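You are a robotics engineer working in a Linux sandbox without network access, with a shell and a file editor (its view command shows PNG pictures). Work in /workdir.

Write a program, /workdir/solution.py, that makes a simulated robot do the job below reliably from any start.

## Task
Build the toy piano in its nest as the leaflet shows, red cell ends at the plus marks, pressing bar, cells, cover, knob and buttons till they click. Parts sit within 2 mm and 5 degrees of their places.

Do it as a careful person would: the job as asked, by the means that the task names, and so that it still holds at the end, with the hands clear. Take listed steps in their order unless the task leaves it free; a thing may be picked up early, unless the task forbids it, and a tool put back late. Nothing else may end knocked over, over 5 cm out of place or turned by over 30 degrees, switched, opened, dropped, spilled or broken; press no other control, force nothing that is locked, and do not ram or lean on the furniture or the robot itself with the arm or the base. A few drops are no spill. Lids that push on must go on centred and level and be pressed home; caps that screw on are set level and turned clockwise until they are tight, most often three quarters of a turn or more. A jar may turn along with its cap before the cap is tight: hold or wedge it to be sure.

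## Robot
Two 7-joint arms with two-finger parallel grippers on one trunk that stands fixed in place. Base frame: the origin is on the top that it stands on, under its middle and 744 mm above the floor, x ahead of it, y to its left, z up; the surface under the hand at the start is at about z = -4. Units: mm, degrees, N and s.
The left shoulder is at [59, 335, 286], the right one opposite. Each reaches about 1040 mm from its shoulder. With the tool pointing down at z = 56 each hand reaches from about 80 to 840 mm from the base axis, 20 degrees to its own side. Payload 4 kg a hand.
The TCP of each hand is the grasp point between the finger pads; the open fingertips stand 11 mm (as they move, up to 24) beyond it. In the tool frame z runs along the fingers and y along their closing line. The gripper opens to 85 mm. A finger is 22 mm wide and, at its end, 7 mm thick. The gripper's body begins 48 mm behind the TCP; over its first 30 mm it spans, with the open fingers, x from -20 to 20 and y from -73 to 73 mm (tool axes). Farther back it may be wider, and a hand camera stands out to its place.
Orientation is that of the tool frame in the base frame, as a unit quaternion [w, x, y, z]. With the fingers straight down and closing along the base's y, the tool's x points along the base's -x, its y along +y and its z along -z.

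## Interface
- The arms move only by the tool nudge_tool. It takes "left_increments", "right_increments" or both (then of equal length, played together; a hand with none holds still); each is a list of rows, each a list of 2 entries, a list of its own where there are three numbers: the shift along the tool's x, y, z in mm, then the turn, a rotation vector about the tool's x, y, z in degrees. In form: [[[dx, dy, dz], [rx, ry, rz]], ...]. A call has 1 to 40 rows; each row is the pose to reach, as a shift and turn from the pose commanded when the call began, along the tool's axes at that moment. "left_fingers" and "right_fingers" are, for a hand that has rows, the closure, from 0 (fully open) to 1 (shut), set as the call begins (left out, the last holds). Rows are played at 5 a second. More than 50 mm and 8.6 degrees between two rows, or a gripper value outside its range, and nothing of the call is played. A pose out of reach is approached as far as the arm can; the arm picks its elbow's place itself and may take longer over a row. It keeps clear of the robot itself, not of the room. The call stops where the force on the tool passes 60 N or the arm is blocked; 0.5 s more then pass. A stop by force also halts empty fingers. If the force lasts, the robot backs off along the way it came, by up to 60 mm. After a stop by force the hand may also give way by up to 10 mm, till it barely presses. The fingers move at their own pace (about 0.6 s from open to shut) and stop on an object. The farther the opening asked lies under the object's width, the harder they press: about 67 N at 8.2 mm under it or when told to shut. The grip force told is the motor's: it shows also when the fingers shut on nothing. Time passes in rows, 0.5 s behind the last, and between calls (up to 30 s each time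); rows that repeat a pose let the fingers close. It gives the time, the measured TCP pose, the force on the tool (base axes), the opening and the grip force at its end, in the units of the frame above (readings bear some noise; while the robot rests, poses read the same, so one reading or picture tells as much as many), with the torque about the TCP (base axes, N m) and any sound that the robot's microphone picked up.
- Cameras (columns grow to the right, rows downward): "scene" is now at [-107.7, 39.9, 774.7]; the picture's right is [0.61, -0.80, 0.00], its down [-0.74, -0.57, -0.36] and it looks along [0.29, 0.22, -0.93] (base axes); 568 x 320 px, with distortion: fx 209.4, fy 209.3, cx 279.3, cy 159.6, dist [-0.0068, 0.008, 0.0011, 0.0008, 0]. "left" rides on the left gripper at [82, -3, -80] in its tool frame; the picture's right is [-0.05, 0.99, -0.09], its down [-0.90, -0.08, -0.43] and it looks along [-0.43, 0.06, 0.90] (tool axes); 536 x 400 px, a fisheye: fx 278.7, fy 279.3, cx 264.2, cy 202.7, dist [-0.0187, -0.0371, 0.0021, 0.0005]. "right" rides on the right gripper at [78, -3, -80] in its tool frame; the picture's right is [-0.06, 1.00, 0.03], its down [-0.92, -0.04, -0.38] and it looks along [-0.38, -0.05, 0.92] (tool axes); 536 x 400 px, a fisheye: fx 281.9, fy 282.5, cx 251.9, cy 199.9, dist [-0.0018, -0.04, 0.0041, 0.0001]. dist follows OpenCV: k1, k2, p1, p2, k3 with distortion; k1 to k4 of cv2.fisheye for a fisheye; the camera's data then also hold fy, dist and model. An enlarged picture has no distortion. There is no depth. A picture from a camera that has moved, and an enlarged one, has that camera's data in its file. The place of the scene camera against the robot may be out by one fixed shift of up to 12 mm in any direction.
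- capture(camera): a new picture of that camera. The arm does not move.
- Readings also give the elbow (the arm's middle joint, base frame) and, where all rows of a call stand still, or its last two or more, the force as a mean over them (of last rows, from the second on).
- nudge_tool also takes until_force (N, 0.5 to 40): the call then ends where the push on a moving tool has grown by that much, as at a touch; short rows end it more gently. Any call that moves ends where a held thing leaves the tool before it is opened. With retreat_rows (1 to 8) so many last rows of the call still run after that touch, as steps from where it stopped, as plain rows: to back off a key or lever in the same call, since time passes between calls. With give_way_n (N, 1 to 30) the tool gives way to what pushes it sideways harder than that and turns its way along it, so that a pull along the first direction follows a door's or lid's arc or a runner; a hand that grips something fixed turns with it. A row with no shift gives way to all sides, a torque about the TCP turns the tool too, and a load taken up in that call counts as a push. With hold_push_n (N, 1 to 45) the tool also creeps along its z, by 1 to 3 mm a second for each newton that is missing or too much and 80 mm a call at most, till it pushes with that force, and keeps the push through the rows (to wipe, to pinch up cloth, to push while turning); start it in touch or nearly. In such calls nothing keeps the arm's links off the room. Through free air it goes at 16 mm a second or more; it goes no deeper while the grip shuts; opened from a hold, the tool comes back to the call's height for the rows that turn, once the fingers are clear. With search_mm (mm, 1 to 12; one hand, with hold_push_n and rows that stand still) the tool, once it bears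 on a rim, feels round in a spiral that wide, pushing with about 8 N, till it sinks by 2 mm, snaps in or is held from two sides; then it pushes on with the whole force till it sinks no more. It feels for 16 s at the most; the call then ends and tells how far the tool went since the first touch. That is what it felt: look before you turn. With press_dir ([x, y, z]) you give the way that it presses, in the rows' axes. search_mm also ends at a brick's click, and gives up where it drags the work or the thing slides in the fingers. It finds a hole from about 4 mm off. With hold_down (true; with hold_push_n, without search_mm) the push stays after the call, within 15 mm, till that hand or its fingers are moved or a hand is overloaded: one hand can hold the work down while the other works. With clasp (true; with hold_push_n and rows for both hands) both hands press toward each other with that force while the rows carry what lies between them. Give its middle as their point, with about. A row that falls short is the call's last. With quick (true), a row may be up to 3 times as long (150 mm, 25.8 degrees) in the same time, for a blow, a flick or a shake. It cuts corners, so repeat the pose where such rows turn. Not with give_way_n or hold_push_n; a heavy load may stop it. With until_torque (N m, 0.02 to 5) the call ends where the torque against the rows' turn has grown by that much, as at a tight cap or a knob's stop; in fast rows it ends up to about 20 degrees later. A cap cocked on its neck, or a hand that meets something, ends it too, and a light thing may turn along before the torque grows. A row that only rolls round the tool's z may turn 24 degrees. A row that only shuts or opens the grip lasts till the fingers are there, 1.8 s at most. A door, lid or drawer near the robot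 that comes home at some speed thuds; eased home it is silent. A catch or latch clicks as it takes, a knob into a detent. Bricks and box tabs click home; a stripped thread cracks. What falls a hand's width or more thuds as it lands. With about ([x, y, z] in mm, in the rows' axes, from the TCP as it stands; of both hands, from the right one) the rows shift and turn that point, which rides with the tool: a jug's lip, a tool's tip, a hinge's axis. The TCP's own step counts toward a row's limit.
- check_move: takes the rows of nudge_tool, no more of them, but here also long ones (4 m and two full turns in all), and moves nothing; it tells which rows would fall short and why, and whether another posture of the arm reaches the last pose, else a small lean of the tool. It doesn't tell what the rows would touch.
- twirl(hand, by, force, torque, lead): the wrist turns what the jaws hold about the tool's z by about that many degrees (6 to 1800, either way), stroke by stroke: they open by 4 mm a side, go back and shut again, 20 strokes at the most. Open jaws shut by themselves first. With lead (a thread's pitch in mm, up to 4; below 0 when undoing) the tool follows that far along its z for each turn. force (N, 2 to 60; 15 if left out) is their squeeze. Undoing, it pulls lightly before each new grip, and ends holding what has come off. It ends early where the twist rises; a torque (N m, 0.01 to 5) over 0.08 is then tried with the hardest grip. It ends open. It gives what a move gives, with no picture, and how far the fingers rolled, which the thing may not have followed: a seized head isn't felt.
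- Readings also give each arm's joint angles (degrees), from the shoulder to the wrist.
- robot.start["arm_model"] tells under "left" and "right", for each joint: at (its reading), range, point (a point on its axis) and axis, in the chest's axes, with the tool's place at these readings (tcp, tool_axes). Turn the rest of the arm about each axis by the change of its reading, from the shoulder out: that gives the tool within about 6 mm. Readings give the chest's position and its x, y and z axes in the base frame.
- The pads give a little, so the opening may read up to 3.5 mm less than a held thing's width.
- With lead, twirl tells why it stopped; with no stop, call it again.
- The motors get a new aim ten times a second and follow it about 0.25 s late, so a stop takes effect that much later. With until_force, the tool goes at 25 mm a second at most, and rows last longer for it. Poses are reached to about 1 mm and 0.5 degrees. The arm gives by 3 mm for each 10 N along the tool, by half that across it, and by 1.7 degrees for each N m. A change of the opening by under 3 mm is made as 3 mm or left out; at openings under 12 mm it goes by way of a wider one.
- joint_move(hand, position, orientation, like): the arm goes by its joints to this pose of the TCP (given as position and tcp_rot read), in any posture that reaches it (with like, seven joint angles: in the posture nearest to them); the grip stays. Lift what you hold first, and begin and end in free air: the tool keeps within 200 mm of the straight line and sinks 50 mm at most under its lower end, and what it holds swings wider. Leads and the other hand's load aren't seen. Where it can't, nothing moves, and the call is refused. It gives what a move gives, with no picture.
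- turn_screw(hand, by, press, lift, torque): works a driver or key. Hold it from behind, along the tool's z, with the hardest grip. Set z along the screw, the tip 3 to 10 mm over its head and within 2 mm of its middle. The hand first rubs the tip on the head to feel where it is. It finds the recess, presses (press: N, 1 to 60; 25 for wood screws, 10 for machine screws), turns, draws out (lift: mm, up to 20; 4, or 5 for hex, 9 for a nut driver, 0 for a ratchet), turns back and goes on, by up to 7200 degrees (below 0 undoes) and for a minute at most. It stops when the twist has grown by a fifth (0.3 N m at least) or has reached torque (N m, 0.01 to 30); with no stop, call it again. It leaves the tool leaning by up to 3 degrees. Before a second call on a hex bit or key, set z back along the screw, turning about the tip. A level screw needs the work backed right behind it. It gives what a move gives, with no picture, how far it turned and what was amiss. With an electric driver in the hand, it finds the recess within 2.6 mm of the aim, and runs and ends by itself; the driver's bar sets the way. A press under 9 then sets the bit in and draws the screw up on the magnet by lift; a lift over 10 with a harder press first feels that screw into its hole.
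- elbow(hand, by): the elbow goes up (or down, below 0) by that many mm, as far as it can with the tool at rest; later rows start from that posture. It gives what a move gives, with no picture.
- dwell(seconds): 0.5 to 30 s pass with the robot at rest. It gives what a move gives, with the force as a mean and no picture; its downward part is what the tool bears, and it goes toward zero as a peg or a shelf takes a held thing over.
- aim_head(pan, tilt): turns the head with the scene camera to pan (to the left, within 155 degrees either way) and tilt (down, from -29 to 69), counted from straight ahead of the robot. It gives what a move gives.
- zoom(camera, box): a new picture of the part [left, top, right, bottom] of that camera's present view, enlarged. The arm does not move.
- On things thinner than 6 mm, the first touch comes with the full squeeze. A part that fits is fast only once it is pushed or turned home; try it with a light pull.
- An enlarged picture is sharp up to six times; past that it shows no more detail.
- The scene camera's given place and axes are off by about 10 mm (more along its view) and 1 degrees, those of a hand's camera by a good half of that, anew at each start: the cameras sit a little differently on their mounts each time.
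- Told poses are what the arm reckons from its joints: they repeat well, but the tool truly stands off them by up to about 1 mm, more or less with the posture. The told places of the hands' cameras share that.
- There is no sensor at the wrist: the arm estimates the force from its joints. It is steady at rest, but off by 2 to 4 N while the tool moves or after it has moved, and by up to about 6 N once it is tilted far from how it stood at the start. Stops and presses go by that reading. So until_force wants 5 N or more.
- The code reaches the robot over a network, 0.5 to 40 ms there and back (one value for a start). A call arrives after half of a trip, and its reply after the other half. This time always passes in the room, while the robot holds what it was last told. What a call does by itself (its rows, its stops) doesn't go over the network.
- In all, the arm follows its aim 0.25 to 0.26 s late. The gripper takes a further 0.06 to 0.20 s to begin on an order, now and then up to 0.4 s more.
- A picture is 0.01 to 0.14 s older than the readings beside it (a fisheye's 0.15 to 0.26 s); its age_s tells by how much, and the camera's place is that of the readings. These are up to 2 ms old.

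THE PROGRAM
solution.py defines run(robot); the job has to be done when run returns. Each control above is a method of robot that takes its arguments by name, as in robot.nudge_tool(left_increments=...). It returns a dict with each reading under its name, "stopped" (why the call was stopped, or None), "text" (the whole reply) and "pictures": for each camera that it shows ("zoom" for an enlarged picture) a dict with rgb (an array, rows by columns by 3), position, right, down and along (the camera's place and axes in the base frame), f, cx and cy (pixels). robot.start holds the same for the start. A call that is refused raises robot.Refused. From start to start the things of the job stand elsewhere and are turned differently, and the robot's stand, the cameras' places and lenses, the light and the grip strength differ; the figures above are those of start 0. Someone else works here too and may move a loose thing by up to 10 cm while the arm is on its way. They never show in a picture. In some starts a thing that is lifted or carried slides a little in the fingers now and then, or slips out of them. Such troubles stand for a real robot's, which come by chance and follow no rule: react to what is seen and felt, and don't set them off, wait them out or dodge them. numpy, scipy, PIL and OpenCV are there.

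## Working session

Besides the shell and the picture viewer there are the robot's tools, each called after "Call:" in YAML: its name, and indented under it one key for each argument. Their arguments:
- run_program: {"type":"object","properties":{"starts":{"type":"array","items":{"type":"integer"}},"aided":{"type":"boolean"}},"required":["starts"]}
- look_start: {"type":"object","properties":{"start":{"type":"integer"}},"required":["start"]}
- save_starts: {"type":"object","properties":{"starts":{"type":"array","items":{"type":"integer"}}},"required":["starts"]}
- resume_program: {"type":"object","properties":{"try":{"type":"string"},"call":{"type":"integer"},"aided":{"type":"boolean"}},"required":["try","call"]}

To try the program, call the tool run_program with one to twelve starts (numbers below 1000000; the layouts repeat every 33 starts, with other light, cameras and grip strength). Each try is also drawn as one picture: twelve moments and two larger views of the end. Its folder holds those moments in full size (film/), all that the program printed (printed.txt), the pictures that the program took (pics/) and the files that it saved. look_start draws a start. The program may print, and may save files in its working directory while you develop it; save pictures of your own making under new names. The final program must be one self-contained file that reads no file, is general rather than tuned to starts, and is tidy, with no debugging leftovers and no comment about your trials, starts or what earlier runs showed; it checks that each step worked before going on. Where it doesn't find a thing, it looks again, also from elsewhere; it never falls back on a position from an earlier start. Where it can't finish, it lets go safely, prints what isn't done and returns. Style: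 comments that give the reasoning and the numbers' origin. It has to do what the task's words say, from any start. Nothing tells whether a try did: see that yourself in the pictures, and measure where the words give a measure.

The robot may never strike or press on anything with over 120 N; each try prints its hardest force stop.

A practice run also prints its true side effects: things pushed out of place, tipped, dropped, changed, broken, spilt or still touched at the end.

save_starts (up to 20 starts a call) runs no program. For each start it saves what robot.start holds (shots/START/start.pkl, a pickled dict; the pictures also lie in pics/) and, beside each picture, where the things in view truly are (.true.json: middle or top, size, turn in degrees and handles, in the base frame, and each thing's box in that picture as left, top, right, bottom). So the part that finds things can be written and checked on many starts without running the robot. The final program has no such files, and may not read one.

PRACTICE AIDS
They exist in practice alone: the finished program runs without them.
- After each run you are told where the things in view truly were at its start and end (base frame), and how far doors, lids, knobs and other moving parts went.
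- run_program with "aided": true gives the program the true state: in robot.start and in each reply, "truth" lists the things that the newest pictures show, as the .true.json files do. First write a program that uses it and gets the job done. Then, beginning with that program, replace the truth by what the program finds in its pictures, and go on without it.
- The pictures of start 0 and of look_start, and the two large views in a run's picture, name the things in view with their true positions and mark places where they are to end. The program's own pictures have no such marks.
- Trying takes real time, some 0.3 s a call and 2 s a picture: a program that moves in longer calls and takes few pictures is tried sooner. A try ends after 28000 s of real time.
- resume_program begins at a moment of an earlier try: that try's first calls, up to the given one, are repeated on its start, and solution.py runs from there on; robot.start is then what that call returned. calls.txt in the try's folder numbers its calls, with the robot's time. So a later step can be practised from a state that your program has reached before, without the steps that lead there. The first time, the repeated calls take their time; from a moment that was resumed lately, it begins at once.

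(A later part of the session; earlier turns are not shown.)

```bash
cd /workdir && ls src dev runs | head -100 && wc -l src/*.py && cat build.sh && cat src/a_geom.py src/b_shape.py
```

```text
dev:
b0.pkl
b34.pkl
base1.pkl
base2.pkl
base3.pkl
base4.pkl
cc.pkl
cover.pkl
cover2.pkl
ed.py
f.py
g1.py
g2.py
g3.py
g4.py
g5.py
g6.py
hooks.py
lg.sh
lib.py
lib0.py
mont.py
nests.pkl
parts.pkl
pm.py
s.sh
scales.npy
show.py
t1.py
t2.py
t3.py
t4.py
tr.py
tr2.py
tri.py
x1.py
x2.py

runs:
002_start0
004_start2
005_start2
007_start2
008_start34
008_start67
009_start1
009_start16
009_start24
010_start4
011_start4
012_start19
012_start2
012_start22
012_start4
012_start5
012_start7
013_start2

src:
a_geom.py
b_shape.py
c_models.py
d_vision.py
e_detect.py
f_arm.py
g_setup.py
h_kit.py
i_find.py
j_plan.py
k_search.py
l_job.py
   81 src/a_geom.py
  169 src/b_shape.py
  224 src/c_models.py
  241 src/d_vision.py
   85 src/e_detect.py
  356 src/f_arm.py
  139 src/g_setup.py
   85 src/h_kit.py
  114 src/i_find.py
  107 src/j_plan.py
  106 src/k_search.py
  211 src/l_job.py
 1918 total
#!/bin/sh
# usage: build.sh [extra files]   (no extras = final program)
cd /workdir; cat src/*.py "$@" > solution.py; python -m py_compile solution.py && wc -l solution.py
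import copy
import itertools
from contextlib import suppress
from dataclasses import dataclass, field, replace
from functools import cache, cached_property

import cv2
import numpy as np
from scipy.optimize import least_squares, linear_sum_assignment
from scipy.spatial.transform import Rotation

# ---------------------------------------------------------------------------
# Poses. A pose is a 4 x 4 matrix in mm; angles are in degrees.
# ---------------------------------------------------------------------------
X, Y, Z = np.eye(3)


def unit(v):
    return v / np.maximum(np.linalg.norm(v, axis=-1, keepdims=True), 1e-12)


def wrap(angle):
    return (np.asarray(angle) + 180.0) % 360.0 - 180.0


def shift(x, y=None, z=None):
    T = np.eye(4)
    T[:3, 3] = x if y is None else (x, y, z)
    return T


def turn(rotvec):
    T = np.eye(4)
    T[:3, :3] = cv2.Rodrigues(np.radians(np.asarray(rotvec, float)))[0]
    return T


def inv(T):
    U = np.eye(4)
    U[:3, :3] = T[:3, :3].T
    U[:3, 3] = -T[:3, :3].T @ T[:3, 3]
    return U


def apply(T, points):
    return np.asarray(points, float) @ T[:3, :3].T + T[:3, 3]


def rotvec(T):
    return Rotation.from_matrix(T[:3, :3]).as_rotvec(degrees=True)


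def yaw_of(T):
    return float(np.degrees(np.arctan2(T[1, 0], T[0, 0])))


def tilt_of(T):
    return float(np.degrees(np.arccos(np.clip(T[2, 2], -1, 1))))


def flat(x, y, z, yaw):
    return shift(x, y, z) @ turn(Z * yaw)


def toward(direction):
    """The least turn that takes z to that direction."""
    axis = np.cross(Z, unit(direction))
    return turn(unit(axis) * np.degrees(np.arctan2(np.linalg.norm(axis), unit(direction)[2])))


def gap(A, B):
    """Distance and angle between two poses."""
    return np.linalg.norm(A[:3, 3] - B[:3, 3]), np.linalg.norm(rotvec(inv(A) @ B))


def blend(A, B, t):
    T = A @ turn(rotvec(inv(A) @ B) * t)
    T[:3, 3] = A[:3, 3] * (1 - t) + B[:3, 3] * t
    return T


# ---------------------------------------------------------------------------
# Wire models: points along the edges of a thing, and the solids that hide them.
# ---------------------------------------------------------------------------
class Shape:
    """Each edge point has a place, a tangent, the normals of its two faces and a rounding radius.

    Opposite normals mark the axis of a cylinder, whose outline depends on the eye.
    """

    def __init__(self, step=1.5):
        self.step = step
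        self.rows = np.zeros((0, 14))
        self.boxes = []
        self.drums = []
        self.bounds = None

    def add(self, place, tangent, n1, n2, radius=0.0, side=0.0):
        columns = [np.broadcast_to(np.asarray(a, float), place.shape) for a in (place, tangent, n1, n2)]
        self.rows = np.vstack([self.rows, np.hstack(columns + [np.tile([radius, side], (len(place), 1))])])

    def line(self, a, b, n1=Z, n2=Z, radius=0.0, side=0.0, step=None):
        a, b = np.array(a, float), np.array(b, float)
        count = max(1, int(np.linalg.norm(b - a) / (step or self.step) + 0.37))
        t = (np.arange(count)[:, None] + 0.5) / count
        self.add(a + t * (b - a), unit(b - a), n1, n2, radius, side)

    def circle(self, centre, r, slope1=90, slope2=90, axis=2, rounding=0.0, arc=(0, 360)):
        """A face's slope is its normal's angle: 0 outward, 90 along the axis, 180 inward."""
        w, u, v = np.roll(np.eye(3), -axis, axis=0)
        count = max(8, int(np.radians(arc[1] - arc[0]) * r / self.step + 0.37))
        t = np.radians(arc[0] + (arc[1] - arc[0]) * (np.arange(count)[:, None] + 0.5) / count)
        out = u * np.cos(t) + v * np.sin(t)
        n1, n2 = (out * np.cos(a) + w * np.sin(a) for a in np.radians([slope1, slope2]))
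        self.add(np.array(centre, float) + r * out, np.cross(w, out), n1, n2, rounding)

    def outline(self, corners):
        for a, b in zip(corners, corners[1:] + corners[:1]):
            self.line(a, b, step=0.8)

    def box(self, lo, hi, rounding=0.0, foot=True, edges=True, step=None):
        ends = np.array([lo, hi], float)
        self.boxes.append((ends[0] + 0.3 * rounding, ends[1] - 0.3 * rounding))
        if not edges:
            return
        for k, a, b in itertools.product(range(3), (0, 1), (0, 1)):
            i, j = (k + 1) % 3, (k + 2) % 3
            n1, n2 = np.eye(3)[i] * (2 * a - 1), np.eye(3)[j] * (2 * b - 1)
            if (n1 + n2)[2] < 0 and not foot:
                continue
            edge = ends.copy()
            edge[:, i], edge[:, j] = ends[a, i], ends[b, j]
            edge[:, k] += (rounding, -rounding)
            self.line(*edge, n1, n2, rounding, step=step)

    def drum(self, foot, r, length, axis=2, solid=True, step=None):
        foot, w = np.array(foot, float), np.eye(3)[axis]
        for side in (-1, 1):
            self.line(foot, foot + w * length, w, -w, r, side, step)
        if solid:
            self.drums.append((foot, r, length, axis))

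    def pin(self, x, y, z0, z1, r, tip_r, cone):
        """A peg with a conical tip."""
        self.drum((x, y, z0), r, z1 - z0 - cone, step=1.0)
        self.circle((x, y, z1), tip_r, 90, 30)

    def joined(self, other, offset):
        """This shape together with another one at that offset."""
        both = Shape()
        both.rows = np.vstack([self.rows, other.rows + np.pad(offset, (0, 11))])
        both.boxes = self.boxes + [(lo + offset, hi + offset) for lo, hi in other.boxes]
        both.drums = self.drums + [(foot + offset, *rest) for foot, *rest in other.drums]
        return both

    def crosswise(self):
        """Only the edges that run across x: they alone tell where a long part begins and ends."""
        part = copy.copy(self)
        part.rows = self.rows[np.abs(self.rows[:, 4]) > 0.85]
        return part

    def solids(self):
        """For each solid, points whose hull it is."""
        found = [np.array(list(itertools.product(*zip(lo, hi)))) for lo, hi in self.boxes]
        t = np.linspace(0, 2 * np.pi, 16, endpoint=False)[:, None]
        for foot, r, length, axis in self.drums:
            w, u, v = np.roll(np.eye(3), -axis, axis=0)
            ring = foot + r * (u * np.cos(t) + v * np.sin(t))
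            found.append(np.vstack([ring, ring + w * length]))
        return found

    def corners(self):
        """The corners of the box around all solids."""
        if self.bounds is None:
            points = np.vstack(self.solids())
            self.bounds = np.array(list(itertools.product(*zip(points.min(0), points.max(0)))))
        return self.bounds

    def seen_from(self, eye):
        """The points as they show from there, whether a face shows there, and whether they are outline."""
        place, tangent, n1, n2 = (self.rows[:, i:i + 3] for i in (0, 3, 6, 9))
        radius, side = self.rows[:, 12:13], self.rows[:, 13]
        core = place - radius * (n1 + n2)
        ray = eye - core
        ray -= tangent * np.sum(ray * tangent, axis=1, keepdims=True)
        front1, front2 = (np.sum(ray * n, axis=1) > radius[:, 0] for n in (n1, n2))
        across = np.cross(tangent, unit(ray))
        across *= np.where(side != 0, side, np.sign(np.sum(across * (n1 + n2), axis=1)))[:, None]
        lean = np.minimum(radius / np.linalg.norm(ray, axis=1, keepdims=True), 1.0)
        across = across * np.sqrt(1 - lean ** 2) + unit(ray) * lean
        outline = (side != 0) | (front1 != front2)
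        points = core + radius * np.where(outline[:, None], across, unit(n1 + n2))
        return points, np.where(side != 0, lean[:, 0] < 1, front1 | front2), outline

    def hides(self, points, eye, margin=-0.15):
        """Whether the solids, grown by the margin, lie between the points and the eye."""
        ray = eye - points
        ray[np.abs(ray) < 1e-9] = 1e-9
        hidden = np.zeros(len(points), bool)
        least, most = np.vstack([points, eye]).min(0) - margin, np.vstack([points, eye]).max(0) + margin
        for lo, hi in self.boxes:
            if (lo > most).any() or (hi < least).any():
                continue
            a, b = (lo - margin - points) / ray, (hi + margin - points) / ray
            hidden |= np.maximum(np.minimum(a, b).max(1), 0) < np.minimum(np.maximum(a, b).min(1), 1)
        for foot, r, length, axis in self.drums:
            rest = [k for k in range(3) if k != axis]
            if (foot - r > most)[rest].any() or (foot + r < least)[rest].any():
                continue
            p, d = (points - foot)[:, rest], ray[:, rest]
            dd = np.sum(d * d, axis=1)
            middle = -np.sum(p * d, axis=1) / dd
            half = np.sqrt(np.maximum(middle ** 2 - (np.sum(p * p, axis=1) - (r + margin) ** 2) / dd, 0))
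            a = (foot[axis] - margin - points[:, axis]) / ray[:, axis]
            b = (foot[axis] + length + margin - points[:, axis]) / ray[:, axis]
            enter = np.maximum(np.maximum(np.minimum(a, b), middle - half), 0)
            hidden |= enter < np.minimum(np.minimum(np.maximum(a, b), middle + half), 1)
        return hidden


@dataclass
class Body:
    """A shape at a pose, with its scale and, once fitted, the share of its edge points that were found."""
    shape: Shape
    pose: np.ndarray
    scale: float = 1.0
    score: float = 0.0
    count: int = 0
    pivot: np.ndarray = field(default_factory=lambda: np.eye(4))    # the axes along which a fit moves it
    hue: float = 0.0

    def local(self, points):
        return apply(inv(self.pose), points) / self.scale

    def world(self, points):
        return apply(self.pose, np.asarray(points, float) * self.scale)

    def carried(self, T):
        return replace(self, pose=T @ self.pose)

    @property
    def middle(self):
        return self.world(self.shape.corners().mean(0))


def apart(a, b):
    """How far apart two bodies' middles are, seen from above."""
    return float(np.linalg.norm((a.middle - b.middle)[:2]))
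```

```bash
cd /workdir && cat src/c_models.py src/d_vision.py
```

```text
# ---------------------------------------------------------------------------
# The kit, measured from enlarged pictures at scale 1 (key pitch 28 mm). All its parts
# share one scale. Base frame: origin on the floor under the middle of the row of key
# pins, x to the player's right, y away from the player.
# ---------------------------------------------------------------------------
KEY_X = (np.arange(8) - 3.5) * 28.0
CELL_X = (-36.0, 18.0, 72.0)
SOCKET_X = (-40.0, 0.0, 40.0)
MARK_X, MARK_Y = 17.2, 60.0     # polarity marks, from the middle of their cell's place
FLOOR_HEIGHT = 10.6             # the base's floor above the table


@cache
def base_shape():
    s = Shape()

    def blade(x, y, w, length, top):
        s.box((x - w, y - length, 0), (x + w, y + length, top - 2), edges=False)
        s.line((x, y - length, top), (x, y + length, top))
        for a in (-1, 1):
            s.line((x + a * w, y - length, 0), (x + a * w, y + length, 0), X * a, -Z)
            for b in (-1, 1):
                s.line((x + a * w, y + b * length, 0), (x + a * w, y + b * length, top - 2), X * a, Y * b)

    s.box((-108, -5.9, 0), (108, 5.9, 12.8), step=3)
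    for x in KEY_X:
        s.pin(x, 0, 12.8, 25.05, 1.97, 1, 1.8)
    for x in np.arange(-112, 113, 28):
        blade(x, -45, 0.6, 4, 19.7)
    for x in (-100, -56, 0, 56, 100):
        s.box((x - 1.9, -82, 0), (x + 1.9, -62, 2.05))
    for g in (-1, 1):
        s.pin(g * 56, -72, 2, 12.65, 1.97, 1, 1.8)
        for x, y, r, shoulder, tip in ((116, 0, 5, 25.6, 33.1), (118, -26, 4, 14.85, 22.05),
                                       (118, 66, 4, 14.85, 22.05)):
            s.drum((g * x, y, 0), r, shoulder)
            s.circle((g * x, y, shoulder), r, 90, 0)
            s.pin(g * x, y, shoulder, tip, 1.97, 1, 2)
    for x in (-63, -9, 45, 99):
        blade(x, 41, 1, 5, 16.1)
    for middle, g in itertools.product(CELL_X, (-1, 1)):
        x = middle + g * 18
        s.box((x - 2, 33.4, 0), (x + 2, 48.6, 3.8))
        s.box((x - 2, 31.35, 0), (x + 2, 33.4, 12.1))
        s.box((x - 2, 48.6, 0), (x + 2, 50.65, 12.1))
        # Only the stroke that plus and minus share: which is which is read from their colour.
        s.outline([(middle + g * MARK_X + a * 4.9, MARK_Y + b, 0) for a, b in ((1, 1), (-1, 1), (-1, -1), (1, -1))])
    s.circle((-96, 39, 6), 22.8, 90, 0)
    s.circle((-96, 39, 6), 21.3, 90, 180)
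    s.circle((-96, 39, 0), 22.8, -90, 0)
    for lo, hi in (((-128, -99), (-125.3, 75)), ((125.3, -99), (128, 75)),
                   ((-128, -99), (128, -96.6)), ((-128, 72.6), (128, 75))):
        s.box(lo + (0,), hi + (16.2,), edges=False)
    s.box((-136, -108, -10), (136, 84, -0.3), edges=False)
    s.box((-147, -120, -10), (147, 95, -5), edges=False)
    return s


def board_shape():
    s = Shape(1.0)
    s.box((-112.9, -11, 0), (112.9, 11, 1.6), step=3)
    for x in KEY_X:
        s.circle((x, 0, 1.6), 5)
    for x in (-56, 56):
        s.circle((x, 0, 1.6), 2.3, 90, 180)
    return s


@cache
def strip_shape(curl=0.0):
    """The rubber strip, with its ends bent up (or down, below 0) by curl degrees."""
    s = Shape(1.0)
    s.box((-110, -8, 0), (110, 8, 2.8), step=2.5)
    s.boxes.clear()
    for x in KEY_X:
        s.circle((x, 0, 8.8), 4.8, 90, 10)
        s.circle((x, 0, 2.8), 6.0, -90, 10)
    for x in (-56, 56):
        s.circle((x, 0, 2.8), 2.35, 90, 180)
    # Under its own weight a beam's slope grows fastest near the middle and levels off outward.
    along = np.linspace(-110, 110, 221)
    slope = np.radians(curl) * np.sign(along) * (1 - (1 - np.abs(along) / 110) ** 3)
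    line = np.cumsum(np.column_stack([np.cos(slope), 0 * slope, np.sin(slope)]), axis=0)
    line = (line + line[::-1] * (-1, 1, 1)) / 2
    line -= line[110]

    def bent(points):
        angle = np.interp(points[:, 0], along, slope)
        spin = Rotation.from_rotvec(-angle[:, None] * Y)
        middle = np.column_stack([np.interp(points[:, 0], along, c) for c in line.T])
        return middle + spin.apply(points * (0, 1, 1)), spin

    s.rows[:, :3], spin = bent(s.rows[:, :3])
    for i in (3, 6, 9):
        s.rows[:, i:i + 3] = spin.apply(s.rows[:, i:i + 3])
    for p in bent(np.outer(np.arange(-100, 101, 20), X))[0]:
        s.box(p + (-10, -8, 1), p + (10, 8, 1.4), edges=False)
    s.drums += [(p, 4.3, 7.3, 2) for p in bent(np.outer(KEY_X, X))[0]]
    return s


def key_shape():
    """Origin under the pin hole; the body lies toward -y."""
    s = Shape(1.0)
    s.box((-12.9, -95, 0), (12.9, -39, 14), 2.0, step=1.5)
    s.box((-4.05, -41, 0), (4.05, -9, 13.75), 0.45)
    s.box((-3.1, -10, 0), (3.1, -3, 8))
    s.step = 0.6
    s.drum((0, 0, 0), 5.95, 8)
    s.circle((0, 0, 8), 5.95, 90, 0, arc=(-55, 235))
    s.circle((0, 0, 0), 5.95, -90, 0, arc=(-55, 235))
    s.circle((0, 0, 8), 2.35, 90, 180)
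    return s


def bar_shape():
    s = Shape(0.6)
    s.box((-122, -7, 0), (122, 7, 8), 1.2, step=1.5)
    for x in (-116, 116):
        s.circle((x, 0, 8), 2.2, 90, 180)
    return s


def speaker_shape():
    s = Shape(1.0)
    s.drum((0, 0, 0), 19.8, 12)
    s.circle((0, 0, 0), 19.8, -90, 0)
    s.circle((0, 0, 12), 19.8, 90, 0)
    return s


def cell_shape():
    """Origin in the middle, the red end toward +x."""
    s = Shape(0.8)
    s.drum((-25.2, 0, 0), 7.13, 49.2, axis=0)
    s.circle((-25.2, 0, 0), 7.13, -90, 0, axis=0, rounding=0.4)
    s.circle((24, 0, 0), 7.13, 90, 0, axis=0, rounding=0.4)
    s.circle((7.9, 0, 0), 7.13, 0, 0, axis=0)
    return s


def cap_shape(r, shoulder, top_r, height):
    """A button or the knob: a drum with a chamfered top."""
    s = Shape(0.7)
    s.drum((0, 0, 0), r, shoulder)
    s.drums.append((np.zeros(3), top_r, height, 2))
    s.circle((0, 0, 0), r, -90, 0)
    s.circle((0, 0, shoulder), r, 40, 0)
    s.circle((0, 0, height), top_r, 40, 90)
    return s


def cover_shape():
    """Origin on the top face."""
    s = Shape(1.2)
    s.box((-127.4, -55, -22), (127.4, 57, 0), edges=False)
    s.line((-127, -55, 0), (127, -55, 0), Z, -Y, step=3)
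    for g in (-1, 1):
        s.line((g * 127.4, -55, 0), (g * 127.4, 46, 0), Z, X * g, step=3)
    for r, count in ((0, 1), (7, 6), (14, 12), (21, 18)):
        for a in np.arange(count) * 2 * np.pi / count:
            s.circle((-91.2 + r * np.cos(a), 16 + r * np.sin(a), 0), 1.65)
    for i in range(7):
        a = np.radians(200 - 37 * i)
        s.circle((94 + 19 * np.cos(a), 8 + 19 * np.sin(a), 0), 0.78 + 0.25 * i)
    s.box((-45, 5, -3), (45, 13.6, 24), edges=False)
    for x in SOCKET_X:
        s.circle((x, -33, 6), 11.85, 90, 0)
        s.circle((x, -33, 6), 10.35, 90, 180)
    s.pin(94, 8, 0, 9, 2.9, 1.95, 2)
    s.circle((94, 8, 0), 2.9, -90, 0)
    return s


def on_panel(x, y):
    """Where the leaflet's picture "from above" shows a point of the base, from the middle of the sheet's foot."""
    return np.array([100.2 + 0.389 * x, 56.5 + 0.389 * y, 0])


def leaflet_shape():
    """That picture's outlines, and the sheet's nearest corner, in the plane of the sheet."""
    s = Shape(1.0)
    s.outline([on_panel(x, y) for x, y in ((-128, -100), (128, -100), (128, 76), (-128, 76))])
    s.line(on_panel(-128, -36), on_panel(128, -36))
    for x in np.arange(-112, 113, 28):
        s.line(on_panel(x, -94), on_panel(x, -42))
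    for x, y, r in [(x, -14, 4.2) for x in SOCKET_X] + [(94, 27, 5)]:
        s.circle(on_panel(x, y), r)
    s.line((0, 7, 0), (209.5, 7, 0), step=2)
    s.line((209.5, 7, 0), (209.5, 100, 0), step=2)
    s.box((-210, 0, -3), (210, 305, -1), edges=False)
    return s


def fingertip(opening):
    """How far the tips stand beyond the TCP: the pads swing on links 57.5 mm long."""
    return np.sqrt(57.49 ** 2 - (opening / 2 - 5.6) ** 2) - 33.0


def gripper_shape(opening):
    """The pads (22 x 37.3 x 6.6 mm) with their edges, and rough solids for the rest, in the tool frame."""
    s = Shape(0.8)
    tip = fingertip(opening)
    for g in (-1, 1):
        def slab(half_x, y0, y1, z0, z1):
            a, b = sorted(g * (opening / 2 + y) for y in (y0, y1))
            s.box((-half_x, a, tip - z1), (half_x, b, tip - z0), edges=False)

        slab(10.9, 0, 6.6, 0, 37.3)
        slab(8, 6.6, 13.2, 7.5, 45)
        slab(19, 1.5, 17, 40, 100)
        slab(14, 10, 42, 40, 100)
        face, seam, back = (g * (opening / 2 + y) for y in (0, 1.57, 6.6))
        for x, y, n1, n2 in ((10.9, face, X, -g * Y), (10.9, seam, X, X), (10.9, back, X, g * Y),
                             (-10.9, face, -X, -g * Y)):
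            s.line((x, y, tip - 37.3), (x, y, tip - 4), n1, n2)
        s.line((-7, face, tip), (7, face, tip), Z, -g * Y, step=0.5)
        s.line((-10.9, face, tip - 37.3), (10.9, face, tip - 37.3), -Z, -g * Y)
        s.line((10.9, face, tip - 37.3), (10.9, back, tip - 37.3), -Z, X, step=0.5)
    s.box((-20, -32, -100), (20, 32, -55), edges=False)
    s.box((-38, -45, -95), (38, 45, -75), edges=False)
    return s


# ---------------------------------------------------------------------------
# Pictures, and fitting the wire models to their edges.
# ---------------------------------------------------------------------------
def camera_pose(picture):
    T = shift(picture["position"])
    axes = np.column_stack([picture["right"], picture["down"], picture["along"]])
    T[:3, :3] = Rotation.from_matrix(axes).as_matrix()
    return T


def sample(image, uv):
    grid = uv.reshape(uv.shape[0], -1, 2).astype(np.float32)
    values = cv2.remap(image, grid, None, cv2.INTER_LINEAR, borderMode=cv2.BORDER_REPLICATE)
    return values.reshape(uv.shape[:-1] + image.shape[2:])


class View:
    """An enlarged picture (which has no distortion) with its camera's pose and what blocks its sight."""

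    def __init__(self, picture, pose, blockers=()):
        self.rgb = picture["rgb"]
        self.f = picture["f"]
        self.centre = np.array([picture["cx"], picture["cy"]])
        self.size = np.array(self.rgb.shape[1::-1])
        self.pose = pose
        self.blockers = list(blockers)
        self.smooth = cv2.GaussianBlur(self.rgb.astype(np.float32), (0, 0), 0.8)

    @property
    def eye(self):
        return self.pose[:3, 3]

    def carried(self, T):
        view = copy.copy(self)
        view.pose, view.blockers = T @ self.pose, [body.carried(T) for body in self.blockers]
        return view

    @cached_property
    def hsv(self):
        """Hue, saturation and brightness. Table, trays and paper are grey, which gives the colour cast."""
        px = self.smooth[::6, ::6].reshape(-1, 3)
        px = px[(px.min(1) > 45) & (px.max(1) < 245) & (px.min(1) > 0.68 * px.max(1))]
        cast = np.median(px / px.mean(1, keepdims=True), axis=0) if len(px) > 300 else np.float32(1)
        return cv2.cvtColor(self.smooth / cast, cv2.COLOR_RGB2HSV)

    @cached_property
    def open(self):
        """The pixels that no blocker covers."""
        return self.silhouette([body.world(corners) for body in self.blockers for corners in body.shape.solids()]) == 0

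    @cached_property
    def steps(self):
        """The pixels on sharp edges; shadows and the table's grain are softer."""
        return cv2.Canny(cv2.GaussianBlur(self.rgb, (0, 0), 1.0), 30, 60, L2gradient=True) > 0

    def silhouette(self, solids):
        mask = np.zeros(self.rgb.shape[:2], np.uint8)
        for corners in solids:
            uv, depth = self.project(corners)
            if depth.min() > 1:
                cv2.fillConvexPoly(mask, cv2.convexHull(np.rint(uv).astype(np.int32)), 1)
        return mask

    def chroma(self):
        """From 0 to 1, how surely each pixel is coloured; in the dark, grain alone gives some saturation."""
        return np.clip((self.hsv[..., 1] - 0.15 - 8 / (self.hsv[..., 2] + 1)) / 0.12, 0, 1)

    def tint(self, hue):
        """From 0 to 1, how surely each pixel has that hue. The kit's colours lie at least 23 degrees apart."""
        return np.clip((20 - np.abs(wrap(self.hsv[..., 0] - hue))) / 6, 0, 1) * self.chroma()

    def darkness(self):
        return -np.log(self.hsv[..., 2] + 15)

    def hue_at(self, points):
        x, y = np.clip(np.rint(self.project(points)[0]), 0, self.size - 1).astype(int).T
        h, s, _ = self.hsv[y, x].T
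        return float(np.angle(np.sum(s ** 2 * np.exp(1j * np.radians(h))), deg=True))

    def project(self, points):
        q = apply(inv(self.pose), points)
        depth = np.maximum(q[..., 2], 1.0)
        return self.f * q[..., :2] / depth[..., None] + self.centre, depth

    def shows(self, uv, border=3):
        return np.all((uv > border) & (uv < self.size - 1 - border), axis=-1)

    def sees(self, points):
        return self.shows(self.project(points)[0]) & ~self.blocked(points, margin=2)

    def on_level(self, uv, z):
        """Where the rays of these pixels meet the level z."""
        xy = (np.asarray(uv, float) - self.centre) / self.f
        ray = np.concatenate([xy, np.ones(xy.shape[:-1] + (1,))], axis=-1) @ self.pose[:3, :3].T
        return self.eye + ray * ((z - self.eye[2]) / np.minimum(ray[..., 2:], -0.05))

    def blocked(self, points, others=(), margin=0.7):
        hidden = np.zeros(len(points), bool)
        for body in self.blockers + list(others):
            hidden |= body.shape.hides(body.local(points), body.local(self.eye), margin)
        return hidden


@dataclass
class Edges:
    """The edge points of a body that a view shows, each with the picture's edges across it."""
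    view: View
    index: np.ndarray
    points: np.ndarray
    uv: np.ndarray
    normal: np.ndarray
    mm_per_px: np.ndarray
    outline: np.ndarray
    offsets: np.ndarray = None
    strength: np.ndarray = None

    def moved(self, body):
        """How far each point goes along its normal, in pixels, when the body stands so."""
        return np.sum((self.view.project(body.world(self.points))[0] - self.uv) * self.normal, axis=1)


def visible_edges(body, view, others=()):
    eye = body.local(view.eye)
    points, facing, outline = body.shape.seen_from(eye)
    # A rounded edge is sharp only as an outline; seen face on, its place depends on the light.
    facing &= outline | (body.shape.rows[:, 12] < 0.7)
    uv, depth = view.project(body.world(points))
    index = np.flatnonzero(facing & view.shows(uv) & (depth > 20))
    index = index[~body.shape.hides(points[index], eye)]
    index = index[~view.blocked(body.world(points[index]), others)]
    along = view.project(body.world(points[index] + 0.1 * body.shape.rows[index, 3:6]))[0] - uv[index]
    lengthwise = np.linalg.norm(along, axis=1) * depth[index] / view.f > 0.025
    index, along = index[lengthwise], unit(along[lengthwise])
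    return Edges(view, index, points[index], uv[index], along[:, ::-1] * (1, -1), depth[index] / view.f,
                 outline[index])


def find_edges(edges, reach, keep=6):
    """Notes the sharpest colour steps within reach (mm) across each edge point."""
    half = int(np.clip(reach / np.median(edges.mm_per_px), 3, 70)) + 2
    steps = np.arange(-half, half + 1)
    line = edges.uv[:, None] + steps[None, :, None] * edges.normal[:, None]
    along = (edges.normal[:, ::-1] * (1, -1))[:, None]
    profile = sum(sample(edges.view.smooth, line + along * k) for k in (-1.2, 0, 1.2)) / 3
    slope = np.linalg.norm(profile[:, 2:] - profile[:, :-2], axis=2) / 2
    before, middle, after = slope[:, :-2], slope[:, 1:-1], slope[:, 2:]
    peaks = np.where((middle >= before) & (middle > after), middle, 0)
    where = steps[2:-2] + 0.5 * (before - after) / np.minimum(before - 2 * middle + after, -1e-6) * (peaks > 0)
    best = np.argsort(-peaks, axis=1)[:, :keep]
    edges.offsets = np.take_along_axis(where, best, axis=1)
    # Grain makes steps of up to 2 grey levels a pixel; from about 4 on, a step is surely an edge.
    peaks = np.take_along_axis(peaks, best, axis=1)
    edges.strength = peaks ** 4 / (peaks ** 4 + 2.5 ** 4) * (0.6 + 0.4 * peaks / (peaks + 10))
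    return edges


def nearest_edges(edges, moved, width):
    """For each point, the miss (mm) to its likeliest edge, and that edge's weight."""
    miss = (edges.offsets - moved[:, None]) * edges.mm_per_px[:, None]
    width = np.maximum(width, 0.7 * edges.mm_per_px)[:, None]
    weight = edges.strength * np.exp(-0.5 * (miss / width) ** 2)
    best = np.argmax(weight, axis=1)[:, None]
    return np.take_along_axis(miss, best, 1)[:, 0], np.take_along_axis(weight, best, 1)[:, 0]


def nudged(body, x):
    """The body shifted and turned along its pivot's axes, and scaled."""
    move = body.pivot @ shift(x[:3]) @ turn(x[3:6]) @ inv(body.pivot)
    return replace(body, pose=body.pose @ move, scale=body.scale + x[6])


def centred(body):
    return replace(body, pivot=shift(body.shape.corners().mean(0) * body.scale))


def rescaled(body, view, scale):
    """The body at another scale, and so much nearer or farther that it looks the same."""
    return replace(body.carried(shift((body.pose[:3, 3] - view.eye) * (scale / body.scale - 1))), scale=scale)


def fit(body, views, doubt, others=(), search=None, widths=(1.2, 0.6, 0.3, 0.2)):
    """Moves the body until its edges lie on those of the views.

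    doubt: how far its x, y, z, three turns and scale may be off (0: not at all).
    search: ranges of the same seven values to be tried out in full beforehand.
    """
    doubt = np.array(doubt, float)
    free = np.flatnonzero(doubt)
    x = np.zeros(7)

    def gather(reach):
        here = nudged(body, x)
        found = [visible_edges(here, view, others) for view in views]
        found = [find_edges(e, reach) for e in found if len(e.index) > 3]
        slopes = [np.column_stack([e.moved(nudged(body, x + 1e-3 * row)) for row in np.eye(7)]) * 1e3
                  for e in found]
        return found, slopes

    if search is not None:
        tries = np.array(list(itertools.product(*[np.atleast_1d(r) for r in search])), np.float32)
        found, slopes = gather(1.0)
        if found:
            reach = max(np.percentile((np.abs(J) @ np.abs(tries).max(0)) * e.mm_per_px, 90)
                        for e, J in zip(found, slopes))
            x = tries[np.argmax(sum(votes(find_edges(e, reach + 1, 12), J, tries, widths[0] * 0.6)
                                    for e, J in zip(found, slopes)))].astype(float)
    for width in widths:
        found, slopes = gather(2.5 * width)
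        if not found:
            return replace(body, score=0.0, count=0)
        J = np.vstack([J * e.mm_per_px[:, None] for e, J in zip(found, slopes)])[:, free]
        # An edge is placed to about a pixel, and neighbouring points err alike: hence 0.3 mm at best.
        noise = np.concatenate([np.hypot(0.3, 1.5 * e.mm_per_px) for e in found])
        begin = x.copy()
        for _ in range(5):
            pairs = [nearest_edges(e, S @ (x - begin), width) for e, S in zip(found, slopes)]
            miss, weight = (np.concatenate(a) for a in zip(*pairs))
            weighted = J.T * (weight / noise ** 2)
            normal = weighted @ J + np.diag(doubt[free] ** -2)
            x[free] += np.linalg.solve(normal, weighted @ miss - x[free] / doubt[free] ** 2)
    return replace(nudged(body, x), score=float(np.mean(np.minimum(weight / 0.4, 1))), count=len(weight))


def votes(edges, slopes, tries, width):
    """For each small move to be tried, how well the edge points would then meet the picture's edges."""
    some = slice(None, None, max(1, len(edges.index) // 250))
    steps = np.arange(-72, 73)
    width = np.maximum(width / edges.mm_per_px[some], 1.0)[:, None, None]
    table = np.max(edges.strength[some, :, None]
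                   * np.exp(-0.5 * ((edges.offsets[some, :, None] - steps) / width) ** 2), axis=1)
    total = np.zeros(len(tries))
    for row, slope in zip(table, slopes[some].astype(np.float32)):
        total += row[np.clip(np.rint(tries @ slope).astype(int) + 72, 0, 144)]
    return total


def span(reach, step):
    count = int(round(reach / step))
    return np.arange(-count, count + 1) * step
```

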